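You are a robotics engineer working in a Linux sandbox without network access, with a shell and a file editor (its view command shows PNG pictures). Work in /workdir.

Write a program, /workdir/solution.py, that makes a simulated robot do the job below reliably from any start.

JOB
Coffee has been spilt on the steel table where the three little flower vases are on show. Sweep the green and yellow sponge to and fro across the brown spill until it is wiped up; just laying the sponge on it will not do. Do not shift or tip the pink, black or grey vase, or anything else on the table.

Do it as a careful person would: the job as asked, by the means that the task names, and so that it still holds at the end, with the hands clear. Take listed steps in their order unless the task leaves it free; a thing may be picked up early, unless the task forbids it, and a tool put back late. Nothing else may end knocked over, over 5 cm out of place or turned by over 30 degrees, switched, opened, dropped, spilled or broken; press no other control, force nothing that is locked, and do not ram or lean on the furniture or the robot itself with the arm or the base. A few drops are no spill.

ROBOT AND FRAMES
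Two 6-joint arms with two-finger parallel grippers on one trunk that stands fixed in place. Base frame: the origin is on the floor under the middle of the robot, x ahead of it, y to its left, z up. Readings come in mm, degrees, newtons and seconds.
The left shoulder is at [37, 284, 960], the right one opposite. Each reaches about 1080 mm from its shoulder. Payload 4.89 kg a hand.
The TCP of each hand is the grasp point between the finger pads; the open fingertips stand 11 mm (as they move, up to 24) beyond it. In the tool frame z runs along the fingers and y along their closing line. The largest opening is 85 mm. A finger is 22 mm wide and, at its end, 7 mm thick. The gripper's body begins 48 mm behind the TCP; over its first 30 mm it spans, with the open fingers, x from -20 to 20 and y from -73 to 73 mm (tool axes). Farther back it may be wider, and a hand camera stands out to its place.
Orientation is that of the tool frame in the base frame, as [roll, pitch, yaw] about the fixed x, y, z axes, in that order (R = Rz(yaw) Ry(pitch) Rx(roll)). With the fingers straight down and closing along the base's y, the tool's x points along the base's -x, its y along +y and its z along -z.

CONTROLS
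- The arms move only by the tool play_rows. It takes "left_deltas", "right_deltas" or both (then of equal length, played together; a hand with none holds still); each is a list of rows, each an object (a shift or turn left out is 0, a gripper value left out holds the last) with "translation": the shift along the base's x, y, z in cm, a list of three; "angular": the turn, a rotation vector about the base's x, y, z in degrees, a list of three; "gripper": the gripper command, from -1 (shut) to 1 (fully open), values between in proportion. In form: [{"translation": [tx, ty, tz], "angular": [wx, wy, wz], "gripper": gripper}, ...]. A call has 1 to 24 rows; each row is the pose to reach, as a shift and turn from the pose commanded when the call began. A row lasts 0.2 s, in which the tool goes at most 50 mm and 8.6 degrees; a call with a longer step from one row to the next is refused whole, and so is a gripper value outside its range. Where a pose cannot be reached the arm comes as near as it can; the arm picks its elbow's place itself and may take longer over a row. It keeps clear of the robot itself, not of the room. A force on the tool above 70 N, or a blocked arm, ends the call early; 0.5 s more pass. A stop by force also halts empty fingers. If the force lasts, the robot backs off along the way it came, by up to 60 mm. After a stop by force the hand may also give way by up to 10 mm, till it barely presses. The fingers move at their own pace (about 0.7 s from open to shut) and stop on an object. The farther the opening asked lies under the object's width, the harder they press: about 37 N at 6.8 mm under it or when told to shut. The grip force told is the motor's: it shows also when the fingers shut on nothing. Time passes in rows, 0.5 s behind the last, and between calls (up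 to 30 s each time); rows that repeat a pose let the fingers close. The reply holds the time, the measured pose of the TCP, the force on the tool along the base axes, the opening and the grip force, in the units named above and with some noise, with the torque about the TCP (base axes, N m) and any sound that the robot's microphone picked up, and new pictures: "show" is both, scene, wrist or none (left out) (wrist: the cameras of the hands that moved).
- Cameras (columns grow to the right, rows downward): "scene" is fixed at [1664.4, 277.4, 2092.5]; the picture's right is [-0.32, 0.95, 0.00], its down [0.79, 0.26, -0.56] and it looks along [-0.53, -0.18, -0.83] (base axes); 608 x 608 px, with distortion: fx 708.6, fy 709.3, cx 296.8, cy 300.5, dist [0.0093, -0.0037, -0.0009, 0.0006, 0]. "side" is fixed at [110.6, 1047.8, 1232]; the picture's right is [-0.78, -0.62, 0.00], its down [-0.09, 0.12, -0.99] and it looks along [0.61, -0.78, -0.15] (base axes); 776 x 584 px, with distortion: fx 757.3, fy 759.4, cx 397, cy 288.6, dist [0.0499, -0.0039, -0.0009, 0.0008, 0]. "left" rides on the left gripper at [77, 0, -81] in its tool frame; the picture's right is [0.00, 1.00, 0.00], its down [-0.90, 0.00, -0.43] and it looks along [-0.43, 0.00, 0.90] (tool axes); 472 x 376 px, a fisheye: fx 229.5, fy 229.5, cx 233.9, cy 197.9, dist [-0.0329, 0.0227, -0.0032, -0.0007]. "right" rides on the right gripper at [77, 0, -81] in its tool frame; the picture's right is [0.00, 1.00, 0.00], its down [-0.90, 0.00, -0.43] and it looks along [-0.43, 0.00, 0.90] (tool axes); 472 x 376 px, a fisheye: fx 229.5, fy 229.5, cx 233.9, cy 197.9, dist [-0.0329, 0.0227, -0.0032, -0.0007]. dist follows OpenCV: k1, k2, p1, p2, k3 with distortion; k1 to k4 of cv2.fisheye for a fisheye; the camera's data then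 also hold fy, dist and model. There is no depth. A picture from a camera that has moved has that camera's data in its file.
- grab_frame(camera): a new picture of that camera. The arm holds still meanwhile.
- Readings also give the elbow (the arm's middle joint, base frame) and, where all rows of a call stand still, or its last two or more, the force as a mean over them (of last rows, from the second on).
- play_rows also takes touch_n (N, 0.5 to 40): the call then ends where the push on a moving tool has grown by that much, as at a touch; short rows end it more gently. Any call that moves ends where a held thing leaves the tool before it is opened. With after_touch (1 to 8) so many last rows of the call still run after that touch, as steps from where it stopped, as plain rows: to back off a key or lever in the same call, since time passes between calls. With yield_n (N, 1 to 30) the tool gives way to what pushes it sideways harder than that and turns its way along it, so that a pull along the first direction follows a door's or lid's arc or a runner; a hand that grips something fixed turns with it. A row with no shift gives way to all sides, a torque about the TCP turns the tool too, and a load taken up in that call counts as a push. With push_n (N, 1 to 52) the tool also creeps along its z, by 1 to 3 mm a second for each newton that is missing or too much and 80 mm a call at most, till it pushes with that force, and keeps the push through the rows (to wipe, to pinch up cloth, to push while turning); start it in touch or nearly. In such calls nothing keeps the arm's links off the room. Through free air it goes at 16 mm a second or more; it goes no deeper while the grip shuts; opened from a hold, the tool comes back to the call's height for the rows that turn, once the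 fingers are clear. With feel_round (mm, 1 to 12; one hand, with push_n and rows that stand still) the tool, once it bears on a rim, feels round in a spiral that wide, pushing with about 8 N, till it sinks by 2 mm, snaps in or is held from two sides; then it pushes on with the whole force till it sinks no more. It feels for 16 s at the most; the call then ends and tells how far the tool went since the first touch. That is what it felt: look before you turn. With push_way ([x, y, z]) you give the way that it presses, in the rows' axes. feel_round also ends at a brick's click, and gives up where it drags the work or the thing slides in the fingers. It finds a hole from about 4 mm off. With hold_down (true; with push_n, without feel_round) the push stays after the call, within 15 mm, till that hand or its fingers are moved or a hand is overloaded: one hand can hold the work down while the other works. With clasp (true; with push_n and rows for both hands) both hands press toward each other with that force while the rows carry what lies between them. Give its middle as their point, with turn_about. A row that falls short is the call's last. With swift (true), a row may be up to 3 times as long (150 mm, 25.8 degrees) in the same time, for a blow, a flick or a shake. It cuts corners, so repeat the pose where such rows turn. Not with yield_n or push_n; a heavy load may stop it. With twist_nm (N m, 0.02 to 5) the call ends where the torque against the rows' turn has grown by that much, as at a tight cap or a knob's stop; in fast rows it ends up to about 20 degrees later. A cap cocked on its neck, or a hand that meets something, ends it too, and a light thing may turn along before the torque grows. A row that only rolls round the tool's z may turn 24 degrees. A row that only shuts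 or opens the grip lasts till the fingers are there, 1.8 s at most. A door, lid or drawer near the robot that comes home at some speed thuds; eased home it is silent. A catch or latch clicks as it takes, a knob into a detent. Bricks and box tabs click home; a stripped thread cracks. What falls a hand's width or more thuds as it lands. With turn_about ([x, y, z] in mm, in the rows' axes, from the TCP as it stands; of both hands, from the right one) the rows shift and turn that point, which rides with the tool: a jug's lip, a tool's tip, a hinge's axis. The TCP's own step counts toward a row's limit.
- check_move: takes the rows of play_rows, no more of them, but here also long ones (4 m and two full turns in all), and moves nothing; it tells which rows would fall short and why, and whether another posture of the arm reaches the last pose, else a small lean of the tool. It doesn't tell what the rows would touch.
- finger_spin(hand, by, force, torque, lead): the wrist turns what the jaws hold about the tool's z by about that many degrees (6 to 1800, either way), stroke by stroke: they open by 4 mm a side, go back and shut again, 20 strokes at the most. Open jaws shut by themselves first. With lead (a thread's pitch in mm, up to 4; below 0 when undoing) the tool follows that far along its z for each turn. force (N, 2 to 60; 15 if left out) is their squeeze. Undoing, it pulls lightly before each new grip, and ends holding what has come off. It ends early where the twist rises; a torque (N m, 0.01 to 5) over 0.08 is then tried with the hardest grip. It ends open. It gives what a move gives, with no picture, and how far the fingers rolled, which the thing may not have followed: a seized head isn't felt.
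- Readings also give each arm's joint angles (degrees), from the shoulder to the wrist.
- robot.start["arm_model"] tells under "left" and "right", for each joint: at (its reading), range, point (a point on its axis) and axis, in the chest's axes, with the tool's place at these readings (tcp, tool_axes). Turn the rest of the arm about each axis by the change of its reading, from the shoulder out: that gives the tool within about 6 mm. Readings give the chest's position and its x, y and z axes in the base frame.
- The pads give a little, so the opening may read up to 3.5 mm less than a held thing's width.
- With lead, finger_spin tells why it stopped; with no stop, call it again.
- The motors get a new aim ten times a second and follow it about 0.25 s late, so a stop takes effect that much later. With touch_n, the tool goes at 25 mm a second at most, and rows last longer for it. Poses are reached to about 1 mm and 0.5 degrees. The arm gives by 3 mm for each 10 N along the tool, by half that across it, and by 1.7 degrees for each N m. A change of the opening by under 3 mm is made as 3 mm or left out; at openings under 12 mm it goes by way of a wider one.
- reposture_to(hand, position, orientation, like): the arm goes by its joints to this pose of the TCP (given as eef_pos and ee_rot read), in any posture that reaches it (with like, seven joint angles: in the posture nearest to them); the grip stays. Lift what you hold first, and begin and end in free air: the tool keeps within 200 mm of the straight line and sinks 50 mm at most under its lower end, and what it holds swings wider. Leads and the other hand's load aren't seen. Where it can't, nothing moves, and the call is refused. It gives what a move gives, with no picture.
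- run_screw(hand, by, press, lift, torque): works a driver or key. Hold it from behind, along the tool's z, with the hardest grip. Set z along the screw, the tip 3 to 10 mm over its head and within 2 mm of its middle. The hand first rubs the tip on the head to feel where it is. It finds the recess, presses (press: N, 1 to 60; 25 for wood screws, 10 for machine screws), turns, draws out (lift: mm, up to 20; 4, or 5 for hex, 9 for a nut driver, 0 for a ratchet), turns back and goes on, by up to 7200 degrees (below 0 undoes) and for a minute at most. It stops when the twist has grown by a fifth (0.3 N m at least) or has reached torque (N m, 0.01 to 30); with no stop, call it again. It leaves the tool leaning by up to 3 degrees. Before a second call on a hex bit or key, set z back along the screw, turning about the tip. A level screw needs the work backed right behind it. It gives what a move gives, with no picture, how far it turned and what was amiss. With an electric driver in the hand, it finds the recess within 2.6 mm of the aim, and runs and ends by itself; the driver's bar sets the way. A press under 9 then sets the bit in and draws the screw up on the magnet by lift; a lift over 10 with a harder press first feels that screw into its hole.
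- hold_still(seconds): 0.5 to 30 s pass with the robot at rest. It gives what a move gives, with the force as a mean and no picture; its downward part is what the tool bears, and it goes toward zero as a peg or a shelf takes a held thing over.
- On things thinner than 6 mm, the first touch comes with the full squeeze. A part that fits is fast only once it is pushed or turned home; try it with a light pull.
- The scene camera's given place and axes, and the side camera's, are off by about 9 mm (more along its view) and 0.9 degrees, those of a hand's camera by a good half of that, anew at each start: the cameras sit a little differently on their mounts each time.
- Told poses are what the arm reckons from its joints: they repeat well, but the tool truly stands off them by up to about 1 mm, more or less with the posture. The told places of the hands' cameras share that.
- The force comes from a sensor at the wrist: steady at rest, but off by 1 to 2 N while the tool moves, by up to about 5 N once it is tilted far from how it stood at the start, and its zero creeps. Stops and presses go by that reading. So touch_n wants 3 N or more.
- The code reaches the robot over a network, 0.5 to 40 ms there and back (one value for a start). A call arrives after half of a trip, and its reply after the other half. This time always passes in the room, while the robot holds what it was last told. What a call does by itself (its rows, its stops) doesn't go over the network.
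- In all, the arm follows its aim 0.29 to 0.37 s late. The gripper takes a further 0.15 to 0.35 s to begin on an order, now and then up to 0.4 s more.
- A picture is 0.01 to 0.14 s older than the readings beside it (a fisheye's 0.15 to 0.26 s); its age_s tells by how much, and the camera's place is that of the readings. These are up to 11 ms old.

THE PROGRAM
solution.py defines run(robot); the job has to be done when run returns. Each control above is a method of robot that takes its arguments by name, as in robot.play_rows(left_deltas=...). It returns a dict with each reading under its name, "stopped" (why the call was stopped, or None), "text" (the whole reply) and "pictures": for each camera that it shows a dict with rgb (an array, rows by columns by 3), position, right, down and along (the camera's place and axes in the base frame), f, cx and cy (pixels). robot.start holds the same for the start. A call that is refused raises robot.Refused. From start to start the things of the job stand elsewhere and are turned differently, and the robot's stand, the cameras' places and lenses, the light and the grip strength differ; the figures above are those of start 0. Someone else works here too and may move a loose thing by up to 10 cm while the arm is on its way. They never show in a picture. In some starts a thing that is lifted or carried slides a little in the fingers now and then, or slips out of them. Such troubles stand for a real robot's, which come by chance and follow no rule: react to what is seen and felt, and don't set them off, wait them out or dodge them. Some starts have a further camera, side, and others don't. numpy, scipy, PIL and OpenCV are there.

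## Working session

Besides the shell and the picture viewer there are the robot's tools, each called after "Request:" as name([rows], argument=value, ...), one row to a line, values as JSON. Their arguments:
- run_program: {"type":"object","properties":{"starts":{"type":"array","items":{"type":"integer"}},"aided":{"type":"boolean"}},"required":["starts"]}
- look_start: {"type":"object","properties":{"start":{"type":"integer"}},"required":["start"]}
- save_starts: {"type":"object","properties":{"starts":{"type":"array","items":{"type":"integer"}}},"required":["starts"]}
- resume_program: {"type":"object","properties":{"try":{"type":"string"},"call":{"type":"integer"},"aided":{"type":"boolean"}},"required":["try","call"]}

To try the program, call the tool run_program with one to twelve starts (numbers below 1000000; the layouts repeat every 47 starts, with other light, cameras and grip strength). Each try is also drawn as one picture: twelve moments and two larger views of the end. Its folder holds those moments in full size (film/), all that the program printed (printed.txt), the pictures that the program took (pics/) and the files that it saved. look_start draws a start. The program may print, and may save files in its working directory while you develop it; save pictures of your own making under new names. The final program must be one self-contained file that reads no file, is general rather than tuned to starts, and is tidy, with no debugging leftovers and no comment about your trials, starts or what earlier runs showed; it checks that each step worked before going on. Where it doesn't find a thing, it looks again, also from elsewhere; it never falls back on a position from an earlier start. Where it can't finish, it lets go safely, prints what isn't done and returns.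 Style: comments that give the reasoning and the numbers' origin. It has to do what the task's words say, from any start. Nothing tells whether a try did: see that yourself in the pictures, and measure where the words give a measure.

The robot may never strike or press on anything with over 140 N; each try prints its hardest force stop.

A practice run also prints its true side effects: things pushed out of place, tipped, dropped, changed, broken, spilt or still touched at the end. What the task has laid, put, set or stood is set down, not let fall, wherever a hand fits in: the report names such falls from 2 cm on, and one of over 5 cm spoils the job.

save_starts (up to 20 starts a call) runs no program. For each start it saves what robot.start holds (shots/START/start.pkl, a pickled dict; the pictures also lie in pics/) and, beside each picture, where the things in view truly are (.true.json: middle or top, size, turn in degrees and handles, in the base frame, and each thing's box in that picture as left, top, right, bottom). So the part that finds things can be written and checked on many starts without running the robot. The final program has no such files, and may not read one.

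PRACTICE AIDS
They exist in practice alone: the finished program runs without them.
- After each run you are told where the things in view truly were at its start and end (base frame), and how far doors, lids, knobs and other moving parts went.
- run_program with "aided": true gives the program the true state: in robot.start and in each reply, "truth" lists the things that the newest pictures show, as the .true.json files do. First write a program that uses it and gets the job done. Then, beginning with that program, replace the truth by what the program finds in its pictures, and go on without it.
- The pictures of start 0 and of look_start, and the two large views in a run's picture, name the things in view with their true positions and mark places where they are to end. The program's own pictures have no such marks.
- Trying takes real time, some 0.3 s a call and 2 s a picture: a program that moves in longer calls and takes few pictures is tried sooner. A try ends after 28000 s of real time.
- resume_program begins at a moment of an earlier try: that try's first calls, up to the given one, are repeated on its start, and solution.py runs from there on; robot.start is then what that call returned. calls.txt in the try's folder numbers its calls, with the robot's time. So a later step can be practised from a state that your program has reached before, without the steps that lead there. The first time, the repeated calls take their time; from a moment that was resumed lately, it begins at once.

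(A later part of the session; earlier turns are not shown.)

Request:
run_program(starts=[1,9,31,37])

```text
start 1: the program ran to its end; ended at 200 s after 103 calls; force stops 0; side effects: none; picture: runs/006_start1/film.png
truly, at the start (base frame, mm): sponge middle [1062.0, -76.0, 866.0]; bud vase middle [1133.0, 150.0, 917.0], turned 0.0 degrees; bud vase middle [1377.0, 70.0, 892.0], turned 0.0 degrees; bud vase middle [1396.0, 280.0, 925.0], turned 0.0 degrees
truly, at the end (base frame, mm): sponge middle [1067.0, -79.0, 866.0]; bud vase middle [1133.0, 150.0, 917.0], turned 0.0 degrees; bud vase middle [1377.0, 70.0, 892.0], turned 0.0 degrees; bud vase middle [1396.0, 280.0, 925.0], turned 0.0 degrees
68.8 l look_at<look_over_table    n14 [929.6, 54.4, 1049.4] [-180, 20, 157] e[0.4, -0.2, -0.1] F[0.0, 0.8, 0.5] g84.7/0.0 el16 
coffee seen: 0 mm2
  .  173.1 l park<look_at               n14 [519.1, 420.0, 1099.7] [-180, 0, 180] e[-0.9, 0.0, 0.2] F[0.4, 0.0, 0.1] g84.7/0.0 el103 
  .  176.2 r look_at<locate_sponge      n12 [892.1, -134.5, 1019.3] [180, 8, -161] e[-0.4, 0.3, -0.2] F[-0.2, -0.2, 0.2] g85.1/0.1 el29 
  sponge_in False [ 811. -163. 1090.] [ 913.9 -133.   178.4] table 849.5
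right hand moves the sponge from [ 914. -133.  178.] to [1063.  -80.  178.]
  take right Grip(pitch=45, back=22, lean=0) 180.0 [ 913.9 -133.   178.4]
  .  178.8 r take<_take                 n 8 [892.3, -132.8, 947.6] [180, 45, 178] e[0.4, -0.4, 0.5] F[0.5, -0.8, -1.0] g85.1/0.0 el76 
  sponge_in False [ 781. -130.  950.] [ 914.8 -133.8  178.5] table 849.5
  .  180.2 r take<_take                 n 3 [892.0, -132.8, 908.7] [180, 45, 178] e[0.1, -0.4, -0.4] F[0.8, -0.7, -1.6] g85.1/0.0 el77 
  .  182.6 r take<_take                 n 8 [892.2, -131.8, 876.7] [180, 45, 178] e[0.3, 0.6, -0.4] F[0.6, -1.1, -1.5] g85.1/0.1 el77 
  .  184.7 r take<_take                 n 3 [891.8, -131.7, 878.6] [180, 45, 178] e[-0.1, 0.7, 1.5] F[-0.1, -1.4, 1.5] g45.5/6.3 el77 
  .  186.0 r take<_take                 n 3 [891.8, -131.7, 878.6] [180, 45, 178] e[-0.1, 0.7, 1.5] F[-0.1, -1.3, 1.0] g45.5/7.0 el77 
  mark [226. 259. 113.]
  .  187.4 r carry<relocate             n 3 [891.7, -131.9, 900.3] [180, 45, 178] e[-0.1, -0.2, -1.8] F[0.5, -0.7, -2.2] g45.5/5.2 el77 
  .  189.7 r carry<relocate             n 7 [1040.5, -79.1, 902.0] [-179, 45, 178] e[-0.0, -0.1, -0.1] F[0.4, -1.2, -2.0] g45.5/5.9 el24 
  .  191.2 r carry<relocate             n 4 [1040.7, -78.9, 879.6] [180, 45, 177] e[0.2, 0.1, 2.5] F[-0.3, -1.2, 1.6] g45.5/6.1 el24 
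  .  193.1 r release<relocate           n 3 [1040.5, -78.7, 877.3] [180, 45, 177] e[-0.0, 0.3, 0.2] F[0.1, -1.1, -1.8] g85.1/0.1 el24 
  .  194.4 r release<relocate           n 3 [1040.5, -78.8, 916.9] [180, 45, 177] e[0.0, -0.1, -0.4] F[0.5, -1.4, -2.1] g85.1/0.1 el23 
  .  196.6 r look_at<locate_sponge      n 7 [983.8, -107.5, 1019.2] [180, 26, -161] e[0.2, -0.7, -0.3] F[0.1, -0.5, -0.7] g85.1/0.0 el21 
  sponge_in False [ 885. -142. 1059.] [1063.8  -85.5  178.3] table 849.5
the coffee is wiped up and the sponge is back in its place
  .  200.4 r park<run                   n14 [519.6, -419.8, 1100.2] [180, 0, 180] e[-0.4, 0.2, 0.7] F[-0.1, -0.1, 0.3] g85.1/0.1 el102

start 9: the program ran to its end; ended at 172 s after 90 calls; force stops 0; side effects: none; picture: runs/006_start9/film.png
truly, at the start (base frame, mm): sponge middle [772.0, 77.0, 866.0]; bud vase middle [1033.0, 150.0, 917.0], turned 0.0 degrees; bud vase middle [1277.0, 70.0, 892.0], turned 0.0 degrees; bud vase middle [1296.0, 280.0, 925.0], turned 0.0 degrees; saucepan lid middle [900.0, 467.0, 965.0], turned 90.0 degrees; saucepan middle [900.0, 550.0, 899.0], turned 90.0 degrees
truly, at the end (base frame, mm): sponge middle [772.0, 79.0, 866.0]; bud vase middle [1033.0, 150.0, 917.0], turned 0.0 degrees; bud vase middle [1277.0, 70.0, 892.0], turned 0.0 degrees; bud vase middle [1296.0, 280.0, 925.0], turned 0.0 degrees; saucepan lid middle [900.0, 467.0, 965.0], turned 90.0 degrees; saucepan middle [900.0, 550.0, 899.0], turned 90.0 degrees
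152] e[0.2, 0.7, 0.2] F[0.6, -1.4, -0.4] g85.2/0.0 el30 
  .  142.4 r park<look_at               n13 [520.8, -420.0, 1098.3] [-180, 0, -180] e[1.0, 0.2, -1.3] F[0.1, 0.1, 0.3] g85.2/0.1 el103 
  .  146.4 l look_at<look_over_table    n12 [848.9, 53.2, 1050.0] [180, 14, 155] e[0.7, 1.0, 0.4] F[1.0, 0.9, 0.3] g85.2/0.0 el41 
coffee seen: 0 mm2
  .  148.4 l look_at<locate_sponge      n 3 [789.8, 140.4, 1019.7] [-180, 0, 159] e[0.7, 0.3, 0.1] F[0.5, 0.2, 1.0] g85.2/0.0 el52 
  sponge_in False [ 716.  168. 1100.] [769.7 152.2   8.9] table 849.6
left hand moves the sponge from [770. 152. 189.] to [767.  80. 175.]
  take left Grip(pitch=0, back=0, lean=0) 180.0 [769.7 152.2 188.9]
  .  151.5 l take<_take                 n 7 [769.3, 151.6, 945.2] [-180, 0, -171] e[-0.4, -0.6, -0.5] F[0.9, 0.5, 0.8] g85.2/0.0 el66 
  sponge_in False [ 692.  139. 1026.] [770.8 149.6   8.5] table 849.6
  .  152.9 l take<_take                 n 3 [770.0, 151.7, 904.3] [180, 0, -171] e[0.3, -0.5, -0.3] F[0.2, 0.5, 0.9] g85.2/0.0 el69 
  .  155.2 l take<_take                 n 8 [769.8, 152.2, 875.7] [-180, 0, -171] e[0.1, -0.0, -0.0] F[-0.2, -0.1, 0.9] g85.2/0.0 el71 
  .  157.2 l take<_take                 n 3 [769.5, 151.7, 877.6] [180, 0, -171] e[-0.2, -0.5, 1.9] F[0.4, 0.7, 4.7] g46.8/6.7 el71 
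  .  158.5 l take<_take                 n 3 [769.5, 151.7, 877.6] [180, 0, -171] e[-0.2, -0.5, 1.9] F[0.7, 0.7, 4.5] g46.8/7.5 el71 
  mark [235. 255. 169.]
  .  159.8 l carry<relocate             n 3 [769.4, 151.8, 898.9] [180, 0, -171] e[-0.1, 0.1, -1.8] F[0.4, 0.4, -0.6] g46.5/6.3 el69 
  .  161.3 l carry<relocate             n 4 [766.9, 79.8, 901.1] [180, 0, 175] e[0.3, 0.2, 0.4] F[0.7, 0.2, 1.1] g46.5/5.6 el63 
  .  162.8 l carry<relocate             n 4 [767.0, 79.9, 877.8] [-180, 0, 175] e[0.4, 0.3, 2.1] F[0.3, -0.2, 4.7] g46.8/7.0 el65 
  .  165.4 l release<relocate           n 3 [767.0, 79.7, 878.8] [-180, 0, 175] e[0.4, 0.1, 3.1] F[0.1, 0.1, 1.3] g85.2/0.1 el65 
  .  166.7 l release<relocate           n 3 [766.1, 79.8, 915.2] [-180, 0, 175] e[-0.9, 0.1, -3.6] F[0.2, 0.0, 0.6] g85.2/0.1 el62 
  .  168.6 l look_at<locate_sponge      n 6 [788.3, 69.5, 1020.2] [-180, 0, 154] e[-0.0, -0.2, 0.6] F[0.1, 0.0, 0.9] g85.2/0.1 el43 
  sponge_in False [ 718.  103. 1101.] [766.9  81.4 174.9] table 849.6
the coffee is wiped up and the sponge is back in its place
  .  171.6 l park<run                   n11 [519.4, 420.1, 1099.1] [180, 0, -180] e[-0.4, 0.3, -0.5] F[-0.2, 0.3, 0.0] g85.2/0.0 el103

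start 31: the program ran to its end; ended at 291 s after 132 calls; force stops 0; side effects: none; picture: runs/006_start31/film.png
truly, at the start (base frame, mm): sponge middle [1010.0, -177.0, 866.0]; bud vase middle [1083.0, 200.0, 917.0], turned 0.0 degrees; bud vase middle [1327.0, 120.0, 892.0], turned 0.0 degrees; bud vase middle [1346.0, 330.0, 925.0], turned 0.0 degrees
truly, at the end (base frame, mm): sponge middle [950.0, -113.0, 866.0]; bud vase middle [1083.0, 200.0, 917.0], turned 0.0 degrees; bud vase middle [1327.0, 120.0, 892.0], turned 0.0 degrees; bud vase middle [1346.0, 330.0, 925.0], turned 0.0 degrees
5, -0.6, -1.5] g84.8/0.1 el29 
  sponge_in False [884.   4. 951.] None table 849.3
taking the sponge anew: the sponge is not under the hand
  .  252.0 l park<look_at               n18 [520.2, 419.8, 1098.8] [-180, 0, -180] e[0.1, -0.2, -0.5] F[1.0, -1.6, -0.7] g84.8/0.0 el103 
  .  255.2 r look_at<locate_sponge      n12 [919.2, -126.0, 1019.2] [180, 10, -161] e[0.3, -0.3, -0.1] F[-0.6, -0.7, -0.5] g85.2/0.0 el20 
  sponge_in False [ 833. -156. 1086.] [ 946.1 -115.9  117.3] table 849.3
  lanes [([906.0, -112.0, 153.0], [933.0, -58.0, 153.0]), ([933.0, -126.0, 153.0], [961.0, -73.0, 153.0])]
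  take left Grip(pitch=45.0, back=22.0, lean=0.0) 180.0 [ 946.1 -115.9  117.3]
  .  259.0 r park<take                  n12 [519.0, -420.1, 1099.2] [-180, 1, 180] e[-1.1, -0.1, -0.1] F[0.4, -0.4, 0.3] g85.2/0.0 el103 
  .  263.3 l take<_take                 n18 [936.2, -96.5, 947.6] [180, 45, 117] e[0.2, -0.2, 0.7] F[0.3, -0.3, -1.5] g84.8/0.0 el29 
  sponge_in False [884.   4. 950.] None table 849.3
taking the sponge anew: the sponge is not under the hand
  .  267.8 l park<look_at               n18 [520.3, 420.4, 1098.8] [-180, 0, -180] e[0.2, 0.4, -0.5] F[0.5, -0.7, -0.6] g84.8/0.0 el103 
  .  270.8 r look_at<locate_sponge      n12 [919.3, -124.5, 1019.8] [-180, 10, -161] e[0.3, 0.6, 0.5] F[-0.5, -0.6, -0.1] g85.2/0.1 el19 
  sponge_in False [ 834. -155. 1086.] [ 948.7 -113.4  117.4] table 849.3
  lanes [([906.0, -112.0, 153.0], [933.0, -58.0, 153.0]), ([933.0, -126.0, 153.0], [961.0, -73.0, 153.0])]
  take left Grip(pitch=45.0, back=22.0, lean=0.0) 180.0 [ 948.7 -113.4  117.4]
  .  274.4 r park<take                  n12 [520.7, -420.5, 1098.7] [-180, 0, 180] e[0.6, -0.5, -0.6] F[0.2, -0.6, -0.1] g85.2/0.1 el103 
  .  278.7 l take<_take                 n18 [938.5, -93.9, 947.2] [180, 45, 117] e[-0.1, -0.1, 0.3] F[1.0, 0.3, -0.8] g84.8/0.0 el29 
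  sponge_in False [887.   7. 949.] None table 849.3
taking the sponge anew: the sponge is not under the hand
  .  283.3 l park<look_at               n18 [519.4, 420.1, 1098.9] [-180, 0, -180] e[-0.7, 0.1, -0.4] F[1.6, -1.1, -0.2] g84.8/0.1 el103 
  .  286.6 r look_at<locate_sponge      n13 [921.6, -122.9, 1019.0] [-180, 11, -161] e[-0.1, -0.2, -0.3] F[-0.1, -0.3, -0.2] g85.2/0.1 el18 
  sponge_in False [ 835. -153. 1085.] [ 946.  -115.8  117.5] table 849.3
not done: the sponge could not be held
  .  290.9 r park<run                   n13 [520.9, -419.9, 1099.2] [-180, 0, 180] e[0.8, 0.1, -0.1] F[-0.1, -0.3, 0.5] g85.2/0.2 el103

start 37: the program ran to its end; ended at 215 s after 113 calls; force stops 0; side effects: vase was pushed out of place; vase was to be left alone; picture: runs/006_start37/film.png
truly, at the start (base frame, mm): sponge middle [895.0, -308.0, 866.0]; bud vase middle [1133.0, 250.0, 917.0], turned 0.0 degrees; bud vase middle [1377.0, 170.0, 892.0], turned 0.0 degrees; bud vase middle [1396.0, 380.0, 925.0], turned 0.0 degrees
truly, at the end (base frame, mm): sponge middle [889.0, -315.0, 866.0]; bud vase middle [1184.0, 422.0, 917.0], turned -50.0 degrees; bud vase middle [1377.0, 170.0, 892.0], turned 0.0 degrees; bud vase middle [1396.0, 380.0, 925.0], turned 0.0 degrees
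el103 
  .  185.0 l look_at<look_over_table    n12 [936.4, 148.2, 1049.9] [180, 17, 163] e[-0.0, -0.4, 0.8] F[0.1, 0.6, 0.6] g84.8/0.1 el25 
coffee seen: 0 mm2
  .  188.8 l park<look_at               n12 [519.8, 420.4, 1097.7] [-180, 0, 180] e[-0.2, 0.5, -1.4] F[-0.4, 0.8, -0.4] g84.8/0.0 el103 
  .  191.8 r look_at<locate_sponge      n11 [889.7, -205.8, 1018.5] [-180, 2, -166] e[-0.3, 0.9, -0.6] F[0.1, 0.2, -0.1] g85.1/0.0 el26 
  sponge_in False [ 813. -226. 1097.] [ 891.2 -215.8  144.8] table 849.1
right hand moves the sponge from [ 891. -216.  145.] to [ 893. -317.  156.]
  take right Grip(pitch=0, back=0, lean=0) 180.0 [ 891.2 -215.8  144.8]
  .  194.4 r take<_take                 n 9 [891.8, -216.4, 946.0] [-180, 0, 145] e[0.6, -0.6, 0.8] F[0.6, 0.1, -0.2] g85.1/0.0 el35 
  sponge_in False [ 829. -173. 1027.] [ 885.5 -211.7  144.1] table 849.1
  .  195.8 r take<_take                 n 3 [891.1, -215.8, 904.0] [-180, 0, 145] e[-0.1, -0.0, -0.1] F[-0.2, 0.2, -0.1] g85.1/0.1 el40 
  .  198.0 r take<_take                 n 8 [891.0, -216.0, 875.1] [-180, 0, 144] e[-0.2, -0.2, -0.1] F[0.0, 0.0, -0.1] g85.1/0.0 el42 
  .  200.1 r take<_take                 n 3 [891.4, -215.3, 877.4] [180, 0, 144] e[0.2, 0.5, 2.2] F[-0.2, -0.1, 3.3] g46.8/7.3 el42 
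  .  201.3 r take<_take                 n 3 [891.4, -215.3, 877.4] [180, 0, 144] e[0.2, 0.5, 2.2] F[-0.1, 0.5, 2.8] g46.8/7.5 el42 
  mark [223. 226. 153.]
  .  202.6 r carry<relocate             n 3 [891.5, -215.6, 898.4] [-180, 0, 144] e[0.1, -0.3, -1.8] F[-0.1, -0.3, -1.0] g46.4/6.2 el40 
  .  204.2 r carry<relocate             n 5 [892.5, -317.1, 900.3] [180, 0, 155] e[-0.5, -0.4, 0.1] F[0.2, -0.2, -0.3] g46.4/5.6 el47 
  .  205.7 r carry<relocate             n 4 [893.4, -316.3, 877.6] [180, 0, 156] e[0.4, 0.4, 2.4] F[0.1, 0.3, 4.7] g46.8/7.0 el48 
  .  208.3 r release<relocate           n 3 [893.3, -316.3, 878.0] [180, 0, 156] e[0.3, 0.4, 2.8] F[0.3, 0.0, -0.1] g85.1/0.1 el48 
  .  209.6 r release<relocate           n 3 [893.5, -316.6, 914.5] [180, 0, 156] e[0.2, -0.3, -3.5] F[0.3, -0.1, -0.6] g85.1/0.0 el45 
  .  211.8 r look_at<locate_sponge      n 8 [902.5, -315.0, 1019.0] [-180, 0, -173] e[-0.6, 0.1, -0.1] F[-0.3, 0.0, -0.7] g85.1/0.0 el25 
  sponge_in False [ 826. -325. 1101.] [ 888.  -322.3  157.5] table 849.1
the coffee is wiped up and the sponge is back in its place
  .  214.7 r park<run                   n10 [520.0, -419.6, 1099.1] [-180, 0, -180] e[0.0, 0.5, 0.0] F[0.5, 0.1, -0.3] g85.1/0.0 el103
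```

```bash
ls /workdir/runs
```

```text
004_start15
005_start15
006_start1
006_start31
006_start37
006_start9
```

```bash
cd /workdir; cat dev/main.py
```

```text
"""Wipe spilt coffee off the steel table with the sponge, and put the sponge back.

The spill may lie at the very end of the arms' reach, so the nearer arm wipes with its
hand leaning far forward.  Where that arm cannot take the sponge as it lies, one of the
arms first sets it on a free spot.  After each wipe the sponge is laid down and the
table is looked over again, until no coffee is seen.

Units: mm, degrees, newtons; base frame.  A "place" is the sponge's (x, y, yaw), with yaw
the heading of its long side.
"""
from collections import namedtuple
from functools import partial
from itertools import product

import cv2
import numpy as np
from scipy import ndimage
from scipy.optimize import least_squares
from scipy.spatial.transform import Rotation

# ---- The things -----------------------------------------------------------------------
TABLE_GUESS = 850.0        # worktop height to begin with; the first grip feels the true one
LENGTH, WIDTH, THICK = 90.0, 60.0, 32.0     # the kitchen sponge
SCOURER = 7.0              # thickness of its green top layer

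# ---- The hand (from the robot's description) --------------------------------------------
OPEN = 85.0
TIP_OPEN, TIP_HOLDING = 11.0, 21.6   # fingertips beyond the TCP: open, and at the gap HOLD
FINGER_HALF = 11.0
CAMERA = np.array([77.0, 0.0, -81.0])

# The foam gives about 0.4 N per mm.  15 mm of squeeze hold it with 6 N and leave its
# underside flat; a full squeeze would fold it double.
HOLD = 44.0
HOLD_FORCE = 2.5           # less grip force than this means that the fingers are empty
TIP_CLEARANCE = 4.5        # fingertips over the table while they hold the sponge
HOVER = 70.0               # over the grip: the camera still has the whole sponge in view
CARRY = 25.0               # carried low, so that a slip is no fall
TRAVEL = 170.0             # empty hands cross the table above bottles, pots and vases

# A grip: the hand leans forward by pitch and sideways by lean, and takes the sponge across
# its width, `back` behind its middle.  Leaning gains reach; at 45 degrees the camera, which
# hangs under the hand, still clears the table.
Grip = namedtuple("Grip", "pitch back lean")
WIPING_GRIP = Grip(45.0, 22.0, 0.0)
CARRYING_GRIPS = [Grip(*g) for g in product((0, 15, 30, 45), (0, 12, 22), (0, -6, 6, -12, 12))]

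# ---- Wiping -----------------------------------------------------------------------------
PRESS = 5.0                # N: lays the foam flat, and is well within what the grip holds
GIVE = 1.3                 # mm that foam and arm together give for each newton
LANE_SPACING = 35.0        # under half the sponge's length, so that the lanes overlap twice
MARGIN = 32.0              # wiped beyond the outline, since a disturbed puddle creeps
KEEP_OFF = 20.0            # from other things; thrice the hand cameras' error on the table
STROKE_STEP = 14.0         # mm a row, 70 mm/s: the foam soaks the coffee up, not pushes it
SPECK = 12.0               # mm2, some five pixels: smaller brown marks are camera grain
ROUNDS = 8                 # of wiping and looking
ATTEMPTS = 8               # at getting hold of the sponge or bringing it somewhere


class Unfinished(Exception):
    """The job cannot be taken any further."""


class LostHold(Exception):
    """The sponge is not, or no longer, properly in the fingers."""


# ======================================================================================
# Geometry
# ======================================================================================
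def unit(heading):
    return np.array([np.cos(np.radians(heading)), np.sin(np.radians(heading))])


def heading_of(vector):
    return float(np.degrees(np.arctan2(vector[1], vector[0])))


def wrapped(angle, period=360.0):
    return (angle + period / 2) % period - period / 2


def hand_axes(yaw, pitch=0.0, lean=0.0):
    """Tool axes: fingers down, leaning by pitch toward yaw, the camera trailing."""
    turn = Rotation.from_euler("ZXY", [yaw, lean, -pitch], degrees=True)
    return turn.as_matrix() @ np.diag([-1.0, 1.0, -1.0])


def tip_drop(axes, tip, gap):
    """How far the lowest corner of the fingertips lies under the TCP."""
    return np.abs(axes[2]) @ [FINGER_HALF, gap / 2 + 7.0, tip]


def sponge_points(place, spacing=10.0):
    """Points all over the sponge's footprint."""
    along, across = np.meshgrid(np.linspace(-LENGTH / 2, LENGTH / 2, int(LENGTH / spacing) + 1),
                                np.linspace(-WIDTH / 2, WIDTH / 2, int(WIDTH / spacing) + 1))
    return (place[:2] + along.reshape(-1, 1) * unit(place[2])
            + across.reshape(-1, 1) * unit(place[2] + 90))


def beyond_sponge(points, place, corner=5.0):
    """Signed distance of points from the sponge's outline, a rectangle with round corners."""
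    offset = points[..., :2] - place[:2]
    out = np.stack([np.abs(offset @ unit(place[2])) - LENGTH / 2 + corner,
                    np.abs(offset @ unit(place[2] + 90)) - WIDTH / 2 + corner], -1)
    return np.linalg.norm(np.maximum(out, 0), axis=-1) + np.minimum(out.max(-1), 0) - corner


class Grid:
    """Square cells on the table."""

    def __init__(self, low, high, cell):
        self.low, self.cell = np.asarray(low, float), cell
        xs, ys = (np.arange(a, b, cell) for a, b in zip(low, high))
        self.points = np.dstack(np.meshgrid(xs, ys, indexing="ij"))

    def at_height(self, z):
        return np.dstack([self.points, np.full(self.points.shape[:2], z)])

    def distance_to(self, mask):
        if not mask.any():
            return np.full(mask.shape, 1e3)
        return ndimage.distance_transform_edt(~mask) * self.cell

    def read(self, values, points):
        index = ((np.atleast_2d(points)[:, :2] - self.low) / self.cell).T
        return ndimage.map_coordinates(values, index, order=1, mode="nearest")


# ======================================================================================
# Seeing
# ======================================================================================
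class View:
    """One picture, white-balanced, with its camera model."""

    def __init__(self, picture):
        self.picture = picture
        self.position = np.array(picture["position"], float)
        self.axes = np.array([picture["right"], picture["down"], picture["along"]], float)
        self.on_hand = picture.get("model") == "fisheye"
        self.dist = np.array(picture.get("dist", np.zeros(5)), float)
        self.focal = np.array([picture["f"], picture.get("fy", picture["f"])], float)
        self.centre = np.array([picture["cx"], picture["cy"]], float)
        # Steel, floor and walls are about neutral, so their median gives the colour cast.
        rgb = cv2.GaussianBlur(np.asarray(picture["rgb"]), (0, 0), 0.7).astype(np.float32)
        high, low = rgb.max(2), rgb.min(2)
        neutral = rgb[(high > 50) & (high < 220) & (high - low < 0.25 * high)]
        cast = np.median(neutral / neutral.mean(1, keepdims=True), 0) if len(neutral) else 1.0
        self.rgb = (rgb / cast).astype(np.float32)

    def project(self, points):
        """Pixels of points, and whether the camera has them in view."""
        x, y, z = np.moveaxis((points - self.position) @ self.axes.T, -1, 0)
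        k = self.dist
        if self.on_hand:
            radius = np.maximum(np.hypot(x, y), 1e-9)
            angle = np.arctan2(radius, z)
            scale = angle * np.polyval([k[3], k[2], k[1], k[0], 1], angle ** 2) / radius
            u, v = x * scale, y * scale
            seen = (angle < 1.0) & ~self.behind_fingers(x, y, z)    # 1 rad: the image circle
        else:
            a, b = x / np.maximum(z, 1), y / np.maximum(z, 1)
            r2 = np.minimum(a * a + b * b, 4.0)
            scale = np.polyval([k[4], k[1], k[0], 1], r2)
            u = a * scale + 2 * k[2] * a * b + k[3] * (r2 + 2 * a * a)
            v = b * scale + 2 * k[3] * a * b + k[2] * (r2 + 2 * b * b)
            seen = r2 < 2
        pixels = (np.stack([u, v], -1) * self.focal + self.centre).astype(np.float32)
        size = np.array(self.rgb.shape[1::-1]) - 1
        return pixels, seen & ((pixels >= 0) & (pixels <= size)).all(-1)

    @staticmethod
    def behind_fingers(x, y, z):
        """Whether rays (camera axes) meet the open gripper, tested in the fingers' near face."""
        inward, forward = 0.90 * y + 0.43 * z, -0.43 * y + 0.90 * z     # tool -x and z
        run = (CAMERA[0] - FINGER_HALF) / np.maximum(inward, 1e-6)
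        depth, side = CAMERA[2] + run * forward, np.abs(run * x)
        return (depth < TIP_OPEN + 8) & ((side > 26) | (depth < -30))

    def rays(self, pixels):
        lens = np.array([[self.focal[0], 0, self.centre[0]], [0, self.focal[1], self.centre[1]],
                         [0, 0, 1]])
        undistort = cv2.fisheye.undistortPoints if self.on_hand else cv2.undistortPoints
        flat = undistort(np.asarray(pixels, float).reshape(-1, 1, 2), lens, self.dist)[:, 0]
        return np.c_[flat, np.ones(len(flat))] @ self.axes

    def on_level(self, rays, z):
        return self.position + rays * ((z - self.position[2]) / np.minimum(rays[:, 2:], -1e-3))

    def colours(self, points):
        """Hue (degrees), saturation, brightness (0..1) and visibility of a grid of points."""
        pixels, seen = self.project(points)
        rgb = cv2.remap(self.rgb, pixels, None, cv2.INTER_LINEAR)
        return (*cv2.split(cv2.cvtColor(rgb / 255, cv2.COLOR_RGB2HSV)), seen)

    def green(self):
        """The scourer's pixels.  The index is 0.15 to 0.45 there, and 0 on steel and foam."""
        red, green, blue = cv2.split(self.rgb)
        mask = ((green - red) / (green + red + 20) > 0.07) & (green > blue + 2)
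        return ndimage.binary_opening(mask, np.ones((2, 2)))

    def yellow(self):
        hue, saturation, _ = cv2.split(cv2.cvtColor(self.rgb / 255, cv2.COLOR_RGB2HSV))
        return (hue > 40) & (hue < 75) & (saturation > 0.3)


def sponge_in(view, table, rough=False):
    """The sponge's place in a picture, or None: a green patch with the scourer's outline.

    For a rough find the outline may be ragged (glare, a finger before it), but then yellow
    foam has to show beside it.
    """
    top = table + THICK
    by_foam = ndimage.binary_dilation(view.yellow(), iterations=3)
    contours, _ = cv2.findContours(view.green().astype(np.uint8), cv2.RETR_EXTERNAL,
                                   cv2.CHAIN_APPROX_NONE)
    found = []
    for contour in contours:
        if len(contour) < 25:
            continue
        rays = view.rays(contour[::1 + len(contour) // 150, 0])
        outline = view.on_level(rays, top)[:, :2].astype(np.float32)
        middle, sides, angle = cv2.minAreaRect(outline)
        if not (0.7 * LENGTH < max(sides) < 1.6 * LENGTH and 0.6 * WIDTH < min(sides) < 1.7 * WIDTH
                and 300 < middle[0] < 1300 and abs(middle[1]) < 1200):
            continue

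        def misfit(p):
            # The outline is that of the green layer's top or of its side.  The height may
            # give by a few mm, which takes up the error of the camera's mount.
            level = top + 6 * np.tanh(p[3] / 6)
            upper, lower = (beyond_sponge(view.on_level(rays, level - depth), p[:3])
                            for depth in (0.5, SCOURER))
            return np.append(np.minimum(upper, lower) + 0.5, p[3] / 2)

        fit = min((least_squares(misfit, [*middle, angle + turn, 0.0], loss="soft_l1")
                   for turn in (0, 90)), key=lambda f: f.cost)
        error = np.percentile(np.abs(fit.fun), 80)
        pixel = np.linalg.norm(view.position - [*middle, top]) / view.focal[0]
        ragged = rough and error < 12 and by_foam[contour[:, 0, 1], contour[:, 0, 0]].mean() > 0.15
        if error < 1.5 + 1.5 * pixel or ragged:
            found.append((error, fit.x[:3]))
    return min(found, key=lambda f: f[0])[1] if found else None


def coffee_in(view, points):
    """Which table points look like coffee, and which plainly like bare steel.

    Coffee is orange-brown (hue 17 to 42), from dark to nearly white in a lamp's glare; the
    pink and red things lie under that hue and the foam over it.  Deep coffee turns reddish,
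    but only inside a brown rim, hence the filling.
    """
    hue, saturation, value, seen = view.colours(points)
    least = np.where(value > 0.85, 0.14, 0.24)
    brown = seen & (hue > 17) & (hue < 42) & (saturation > least) & (value > 0.08)
    brown = ndimage.binary_fill_holes(brown)
    return brown, seen & ~brown & (saturation < 0.12) & (value < 0.88)


def spill_in(view, table):
    """Middle of the largest compact brown patch within the arms' range, or None."""
    grid = Grid((400, -800), (1200, 800), 4.0)
    brown, _ = coffee_in(view, grid.at_height(table))
    labels, count = ndimage.label(ndimage.binary_opening(brown, iterations=2))
    patches = [labels == i for i in range(1, count + 1)]
    # What stands up from the table (wood, jars) is drawn out to the grid's border.
    patches = [p for p in patches if p.sum() == p[3:-3, 3:-3].sum() and p.sum() * 16 > 1000]
    return grid.points[max(patches, key=np.sum)].mean(0) if patches else None


class Survey:
    """Where the coffee is and where things stand, from pictures taken from several sides.

    The steel mirrors everything, but a mirror image, like the top of a tall thing, falls
    elsewhere on the table for each camera.  Only what the views agree on is real.
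    """

    def __init__(self, views, middle, table):
        self.fine = Grid(middle - 220, middle + 220, 1.5)
        points = self.fine.at_height(table)
        brown, bare = zip(*(coffee_in(view, points) for view in views))
        near = [self.fine.distance_to(b) < 8 for b in brown]       # the cameras differ by that
        votes = np.sum(near, 0)
        denials = np.sum([b & ~n for b, n in zip(bare, near)], 0)
        self.coffee = np.any(brown, 0) & (votes >= 2) & (votes > denials)
        labels, count = ndimage.label(self.coffee)
        areas = np.bincount(labels.ravel()) * self.fine.cell ** 2
        self.coffee &= areas[labels] >= SPECK
        self.spots = self.fine.points[self.coffee]
        self.area = len(self.spots) * self.fine.cell ** 2

        # A thing stands where every view shows its colour at several heights.
        self.coarse = Grid(middle - (500, 800), middle + (300, 500), 4.0)
        levels = 0
        for height in range(10, 125, 10):
            points = self.coarse.at_height(table + height)
            shown, agreed = 0, True
            for view in views:
                hue, saturation, value, seen = view.colours(points)
                coloured = (saturation > 0.22) & (value > 0.1) & ((hue < 19) | (hue > 190))
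                shown, agreed = shown + seen, agreed & (coloured | ~seen)
            levels = levels + (agreed & (shown >= 2))
        wet = self.fine.read(self.fine.distance_to(self.coffee),
                             self.coarse.points.reshape(-1, 2)).reshape(levels.shape) < 8
< truncated lines 307-593 >
...lace).min() > 60)

    def resting_places(self, wiper):
        """Free places where the wiping arm can take the sponge, the nearest first.

        None lies nearer to the robot than the sponge or the spill did: so far there is table.
        """
        first = self.place if self.home is None else self.home
        front = min(first[0], self.outline[:, 0].min())
        places = []
        for x, y, turn in product(np.arange(front, self.spill[0], 30),
                                  self.spill[1] + np.arange(-330, 331, 30), (-30, 0, 30)):
            yaw = wiper.heading_to(np.array([x, y])) + turn
            place = np.array([x, y, self.place[2] + wrapped(yaw - self.place[2], 180)])
            flip = self.wiping_flip(wiper, place)
            # 25 mm of spare reach allow for the sponge not landing just there.
            if (flip is not None and self.is_free(place)
                    and wiper.spare(*self.hand_pose(place, WIPING_GRIP, flip)) > 25):
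                places.append(place)
        return sorted(places, key=lambda p: self.effort(self.place, p))

    @staticmethod
    def effort(start, goal):
        return np.linalg.norm(goal[:2] - start[:2]) + abs(goal[2] - start[2])

    def way_is_clear(self, start, goal):
        """Whether the carried sponge comes no nearer to things than it is at either end."""
        room = [self.survey.clearance(sponge_points(start + (goal - start) * part))
                for part in np.linspace(0, 1, 12)]
        return min(room) > min(KEEP_OFF, room[0] - 3, room[-1] - 3)

    def plan_carry(self, goals):
        """The easiest (arm, grip, flip, goal) that brings the sponge to one of the goals."""
        takes = [(self.grip_cost(arm, self.place, grip, flip), arm, grip, flip)
                 for arm, grip, flip in product(self.arms, CARRYING_GRIPS, (0.0, 180.0))]
        takes = sorted((t for t in takes if t[0] is not None), key=lambda t: t[0])
        best, best_cost = None, np.inf
        for goal in goals:
            effort = 0.2 * self.effort(self.place, goal)
            if effort >= best_cost or not self.way_is_clear(self.place, goal):
                continue
            for cost, arm, grip, flip in takes:
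                if cost + effort >= best_cost:
                    break
                there = self.grip_cost(arm, goal, grip, flip)
                if there is not None and max(cost, there) + effort < best_cost:
                    best, best_cost = (arm, grip, flip, goal), max(cost, there) + effort
        return best

    # ---- Handling the sponge ----------------------------------------------------------
    def take(self, arm, grip, flip):
        """Grip the sponge where it lies.  Raises LostHold if it is not there or not caught."""
        planned = self.place.copy()
        position, axes = self.hand_pose(planned, grip, flip, HOVER)
        self.travel(arm, *arm.raised(position, axes, position[2]))
        # Someone may have moved it meanwhile.  This slanted view is good to 15 mm.
        seen = sponge_in(arm.look(), self.table)
        if seen is None:
            raise LostHold("the sponge is not under the hand")
        if np.linalg.norm(seen[:2] - planned[:2]) > 15 or abs(wrapped(seen[2] - planned[2], 180)) > 8:
            self.note_place(seen)
            raise LostHold("the sponge has moved")

        # Down round it by feel.  The first time the open fingertips go on to the table.
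        position, _ = self.hand_pose(planned, grip, flip)
        drop = tip_drop(axes, TIP_OPEN, OPEN)
        arm.move((np.append(position[:2], self.table + THICK + drop + 12), axes), step=15)
        self.holder = arm
        bottom = position[2] if self.table_felt else self.table + drop - 15
        touched = arm.move((np.append(position[:2], bottom), axes), step=4, touch_n=4)
        level = arm.pose()[0][2] - drop
        if touched and (self.table_felt or level > self.table + THICK / 2):
            raise LostHold("a finger met something on the way down")
        if not self.table_felt:
            if not touched:
                raise LostHold("no table was felt beside the sponge")
            self.table, self.table_felt = level, True
            position, _ = self.hand_pose(planned, grip, flip)
            arm.move((position + (0, 0, 4), axes), step=10)
            arm.move((position, axes), step=10)

        arm.rest(gap=HOLD)
        arm.rest()
        self.hold = (grip, flip, self.hold_mark(arm))
        if arm.read("finger_force") < HOLD_FORCE or self.hold[2] is None:
            raise LostHold("the fingers closed on nothing")
        if self.home is None:
            self.home = planned

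    @staticmethod
    def hold_mark(arm):
        """Middle and width (pixels) of the scourer in the hand's picture, or None."""
        labels, count = ndimage.label(arm.look().green())
        sizes = np.bincount(labels.ravel())[1:]
        if not count or sizes.max() < 300:
            return None
        rows, columns = np.nonzero(labels == sizes.argmax() + 1)
        return np.array([columns.mean(), rows.mean(), np.ptp(columns)])

    def check_hold(self, stopped=None, look=False):
        """Raise LostHold if a move was cut short, or the sponge has gone or slid."""
        arm = self.holder
        if stopped:
            raise LostHold(stopped)
        if arm.read("finger_force") < HOLD_FORCE:
            raise LostHold("the grip force is gone")
        if look:
            # 25 pixels are some 8 mm at the sponge's near end.
            mark = self.hold_mark(arm)
            if mark is None or np.abs(mark - self.hold[2]).max() > 25:
                raise LostHold("the sponge has slid in the fingers")

    def held_place(self):
        """Where the sponge is, going by the hand that holds it."""
        grip, flip, _ = self.hold
        position, axes = self.holder.pose()
        yaw = heading_of(axes[:, 1]) - 90
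        return np.append(position[:2] + grip.back * unit(yaw),
                         self.place[2] + wrapped(yaw - flip - self.place[2]))

    def carry(self, goal, lift=0.0):
        """Lift the held sponge, bring it over the goal and lower it to `lift` over the table."""
        arm, (grip, flip, _) = self.holder, self.hold
        start = self.held_place()
        self.check_hold(arm.move(self.hand_pose(start, grip, flip, CARRY), step=10))
        parts = np.linspace(0, 1, 2 + int(abs(goal[2] - start[2]) / 45))[1:]
        way = [self.hand_pose(start + (goal - start) * part, grip, flip, CARRY) for part in parts]
        self.check_hold(arm.move(*way, step=24))
        self.check_hold(arm.move(self.hand_pose(goal, grip, flip, lift), step=8))

    def release(self):
        """Set down what the hand holds, if anything, open it and lift it off."""
        arm = self.holder
        if arm is None:
            return
        if self.hold is not None:
            self.place = self.held_place()
            grip, flip, _ = self.hold
            position, axes = self.hand_pose(self.place, grip, flip)
            if arm.read("finger_force") >= HOLD_FORCE and arm.pose()[0][2] > position[2] + 4:
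                arm.move((position, axes), step=4, touch_n=6)
            arm.rest(gap=OPEN)
        self.holder = self.hold = None
        position, axes = arm.pose()
        arm.move(arm.raised(position, axes, position[2] + 40), step=14, gap=OPEN)

    def relocate(self, goals):
        """Set the sponge on one of the goals, with whichever arm and grip can."""
        plan = self.plan_carry(goals)
        if plan is None:
            raise Unfinished("no arm can bring the sponge from where it lies to where it is needed")
        arm, grip, flip, goal = plan
        print(f"{arm.side} hand moves the sponge from {self.place.round()} to {goal.round()}")
        self.take(arm, grip, flip)
        self.carry(goal)
        self.release()

    # ---- Wiping -----------------------------------------------------------------------
    def plan_lanes(self, wiper, flip):
        """Strokes across the coffee as lists of places, the lane nearest to the robot first.

        The sponge points away from the arm, for reach, and sweeps sideways, so that the drag
        bears on the fingers' faces.  A lane bends back where reach or room runs out.
        """
        spots = self.survey.spots
        heading = wiper.heading_to(spots.mean(0))
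        ahead, aside = unit(heading), unit(heading + 90)
        yaw = self.place[2] + wrapped(heading - flip - self.place[2])
        depth, side = spots @ ahead, spots @ aside

        def settle(u, v):
            for back in np.arange(0, 80, 2.0):
                place = np.append((u - back) * ahead + v * aside, yaw)
                pose = self.hand_pose(place, WIPING_GRIP, flip)
                if (wiper.spare(*pose) >= 0
                        and self.survey.clearance(sponge_points(place)) >= KEEP_OFF
                        and self.hand_clearance(wiper, *pose) >= KEEP_OFF / 2):
                    return place
            return None

        near, far = depth.min() - MARGIN + LENGTH / 2, depth.max() + MARGIN - LENGTH / 2
        if far < near:
            near = far = (near + far) / 2
        lanes = []
        for u in np.linspace(near, far, 1 + int(np.ceil((far - near) / LANE_SPACING))):
            met = side[np.abs(depth - u) < LENGTH / 2]
            if not len(met):
                continue
            # At least a sponge's width of stroke, and the margin beyond the coffee.
            middle = (met.min() + met.max()) / 2
            half = max(np.ptp(met) / 2 + MARGIN - WIDTH / 2, WIDTH / 2)
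            count = 1 + int(np.ceil(2 * half / STROKE_STEP))
            lane = [settle(u, v) for v in np.linspace(middle - half, middle + half, count)]
            labels, runs = ndimage.label([place is not None for place in lane])
            if runs:
                longest = np.bincount(labels)[1:].argmax() + 1
                lanes.append([place for place, label in zip(lane, labels) if label == longest])
        return [lane for lane in lanes if len(lane) > 1]

    def landing(self, wiper, flip, first):
        """A place short of the first lane to come down on: foam pressed into a puddle splashes."""
        for back in np.arange(0, 100, 10.0):
            place = first - np.append(back * unit(first[2] + flip), 0)
            if beyond_sponge(self.survey.spots, place).min() > 0:
                break
        return place

    def wipe(self, wiper, flip, lanes):
        """Sweep each lane to and fro, outward and then back: a pass leaves a third of the film."""
        start = self.landing(wiper, flip, lanes[0][0])
        self.carry(start, lift=12.0)
        wiper.rest()
        zero = wiper.read("contact_force")[2]
        lift = 0.0

        def press(place):
            """Set the height for PRESS newtons, with the fingertips 2 mm off the table at least."""
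            nonlocal lift
            for _ in range(4):
                pose = self.hand_pose(place, WIPING_GRIP, flip, lift)
                self.check_hold(wiper.move(pose, pose, pose, pose, step=6, pressing=True))
                missing = PRESS - (wiper.read("contact_force")[2] - zero)
                tips = TIP_CLEARANCE + wiper.pose()[0][2] - (pose[0][2] - lift)
                lower = min(missing * GIVE, tips - 2.0)
                if abs(lower) < 1.0:
                    break
                lift -= np.clip(lower, -4, 4)
            if missing > PRESS - 1.5:
                raise LostHold("the sponge does not bear on the table")

        press(start)
        self.check_hold(look=True)
        here = start
        for lane in lanes + lanes[::-1]:
            if self.effort(here, lane[-1]) < self.effort(here, lane[0]):
                lane = lane[::-1]
            # To the lane's start first sideways or first backward, whichever is nearer the robot.
            way = [self.hand_pose(place, WIPING_GRIP, flip, lift) for place in lane + lane[-2::-1]]
            self.check_hold(wiper.move(*way, step=STROKE_STEP + 1, pressing=True))
            here = lane[0]
            self.wiped = True
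            if abs(wiper.read("contact_force")[2] - zero - PRESS) > 2.5:
                press(here)
            self.check_hold(look=True)

    def wipe_once(self):
        """Get the sponge into the wiping hand, wipe what was seen, and lay the sponge aside."""
        wiper = self.nearest(self.spill)
        for _ in range(ATTEMPTS):
            try:
                flip = self.wiping_flip(wiper, self.place)
                if flip is None:
                    self.relocate(self.resting_places(wiper))
                    self.locate_sponge(wiper)
                    continue
                lanes = self.plan_lanes(wiper, flip)
                if not lanes:
                    raise Unfinished("the coffee that is left is out of reach")
                aside = [self.place.copy()] if self.is_free(self.place) else self.resting_places(wiper)
                self.take(wiper, WIPING_GRIP, flip)
                self.wipe(wiper, flip, lanes)
                self.carry(aside[0] if aside else self.place)
                self.release()
                return
            except LostHold as trouble:
                self.recover(trouble)
        raise Unfinished("the sponge could not be held")

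    def recover(self, trouble):
        print(f"taking the sponge anew: {trouble}")
        self.release()
        self.locate_sponge()

    def put_back(self):
        """Return the sponge to within half of what counts as out of place (50 mm, 30 degrees)."""
        for _ in range(ATTEMPTS):
            off = self.place - self.home
            off[2] = wrapped(off[2])
            if np.linalg.norm(off[:2]) < 25 and abs(off[2]) < 15:
                return
            try:
                self.relocate([self.place - off])
                self.locate_sponge()
            except LostHold as trouble:
                self.recover(trouble)
        raise Unfinished("the sponge could not be put back")

    def do(self):
        self.spill = self.search(spill_in, "the spill")
        self.look_over_table()
        if not self.survey.area:
            raise Unfinished("the spill could not be made out from near")
        self.spill = self.survey.spots.mean(0)
        for _ in range(ROUNDS):
            self.locate_sponge()
            self.wipe_once()
            self.look_over_table()
            if not self.survey.area:
                break
        self.locate_sponge()
        self.put_back()
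        if self.survey.area:
            raise Unfinished(f"{self.survey.area:.0f} mm2 of coffee are left")


def run(robot):
    job = Job(robot)
    try:
        job.do()
        print("the coffee is wiped up and the sponge is back in its place")
    except (Unfinished, robot.Refused) as reason:
        print(f"not done: {reason}")
    try:
        job.release()
        for arm in job.arms:
            job.park(arm)
    except (Unfinished, robot.Refused) as reason:
        print(f"the hands could not be drawn back: {reason}")
```

```bash
cd /workdir; cat dev/hooks.py; cat dev/build.sh; ls runs; ls runs/006_start37; ls runs/006_start37/pics | head -100
```

```text
# ---------------- development hooks ----------------
import pickle as _pk, sys as _sys
_n=[0]
_play=Arm.play
def _logged(self,poses,gap=None,pressing=False,**o):
    out=_play(self,poses,gap=gap,pressing=pressing,**o); r=self.reply; d=self.side
    f=_sys._getframe(1); names=[]
    while f and len(names)<3:
        if f.f_code.co_name not in('move','rest','fly','travel'): names.append(f.f_code.co_name)
        f=f.f_back
    err=np.array(r[d+'_eef_pos'])-poses[-1][0]
    print(f"  . {r['t']:6.1f} {d[0]} {'<'.join(names[:2]):26s} n{len(poses):2d} {r[d+'_eef_pos']} {[round(a) for a in r[d+'_ee_rot']]} e{err.round(1).tolist()} F{r[d+'_contact_force']} g{r[d+'_finger_gap']}/{r[d+'_finger_force']} el{r[d+'_joint angles'][3]:.0f}",out or '')
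    return out
Arm.play=_logged
_si=Survey.__init__
def _sinit(self,views,middle,table):
    _si(self,views,middle,table)
    _pk.dump(dict(pics=[v.picture for v in views],pos=[v.position for v in views],middle=middle,table=table),open(f'survey{_n[0]}.pkl','wb')); _n[0]+=1
Survey.__init__=_sinit
_sp=sponge_in
def sponge_in(view,table,rough=False):
    p=_sp(view,table,rough); print('  sponge_in',rough,view.position.round(),None if p is None else p.round(1),'table',round(table,1)); return p
_hm=Job.hold_mark
def _hmark(arm):
    m=_hm(arm); print('  mark',None if m is None else m.round(0)); return m
Job.hold_mark=staticmethod(_hmark)
_pl=Job.plan_lanes
def _plan(self,w,flip):
    L=_pl(self,w,flip); _pk.dump(L,open(f'lanes{_n[0]-1}.pkl','wb')); print('  lanes',[(l[0].round().tolist(),l[-1].round().tolist()) for l in L]); return L
Job.plan_lanes=_plan
_tk=Job.take
def _take(self,arm,grip,flip):
    print('  take',arm.side,grip,flip,self.place.round(1)); return _tk(self,arm,grip,flip)
Job.take=_take
cat /workdir/dev/main.py /workdir/dev/hooks.py > /workdir/solution.py
004_start15
005_start15
006_start1
006_start31
006_start37
006_start9
calls.txt
film
film.png
lanes0.pkl
pics
printed.txt
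solution.py
survey0.pkl
survey1.pkl
000_left.json
000_left.png
000_right.json
000_right.png
000_scene.json
000_scene.png
000_side.json
000_side.png
003_scene.json
003_scene.png
004_scene.json
004_scene.png
006_right.json
006_right.png
010_left.json
010_left.png
013_scene.json
013_scene.png
015_right.json
015_right.png
018_right.json
018_right.png
026_right.json
026_right.png
037_left.json
037_left.png
039_left.json
039_left.png
043_right.json
043_right.png
047_left.json
047_left.png
054_left.json
054_left.png
062_left.json
062_left.png
065_left.json
065_left.png
068_left.json
068_left.png
071_left.json
071_left.png
075_left.json
075_left.png
079_left.json
079_left.png
081_left.json
081_left.png
085_left.json
085_left.png
087_left.json
087_left.png
090_left.json
090_left.png
094_left.json
094_left.png
097_left.json
097_left.png
100_left.json
100_left.png
102_left.json
102_left.png
105_left.json
105_left.png
113_scene.json
113_scene.png
115_right.json
115_right.png
119_left.json
119_left.png
123_right.json
123_right.png
125_right.json
125_right.png
130_right.json
130_right.png
138_right.json
138_right.png
```

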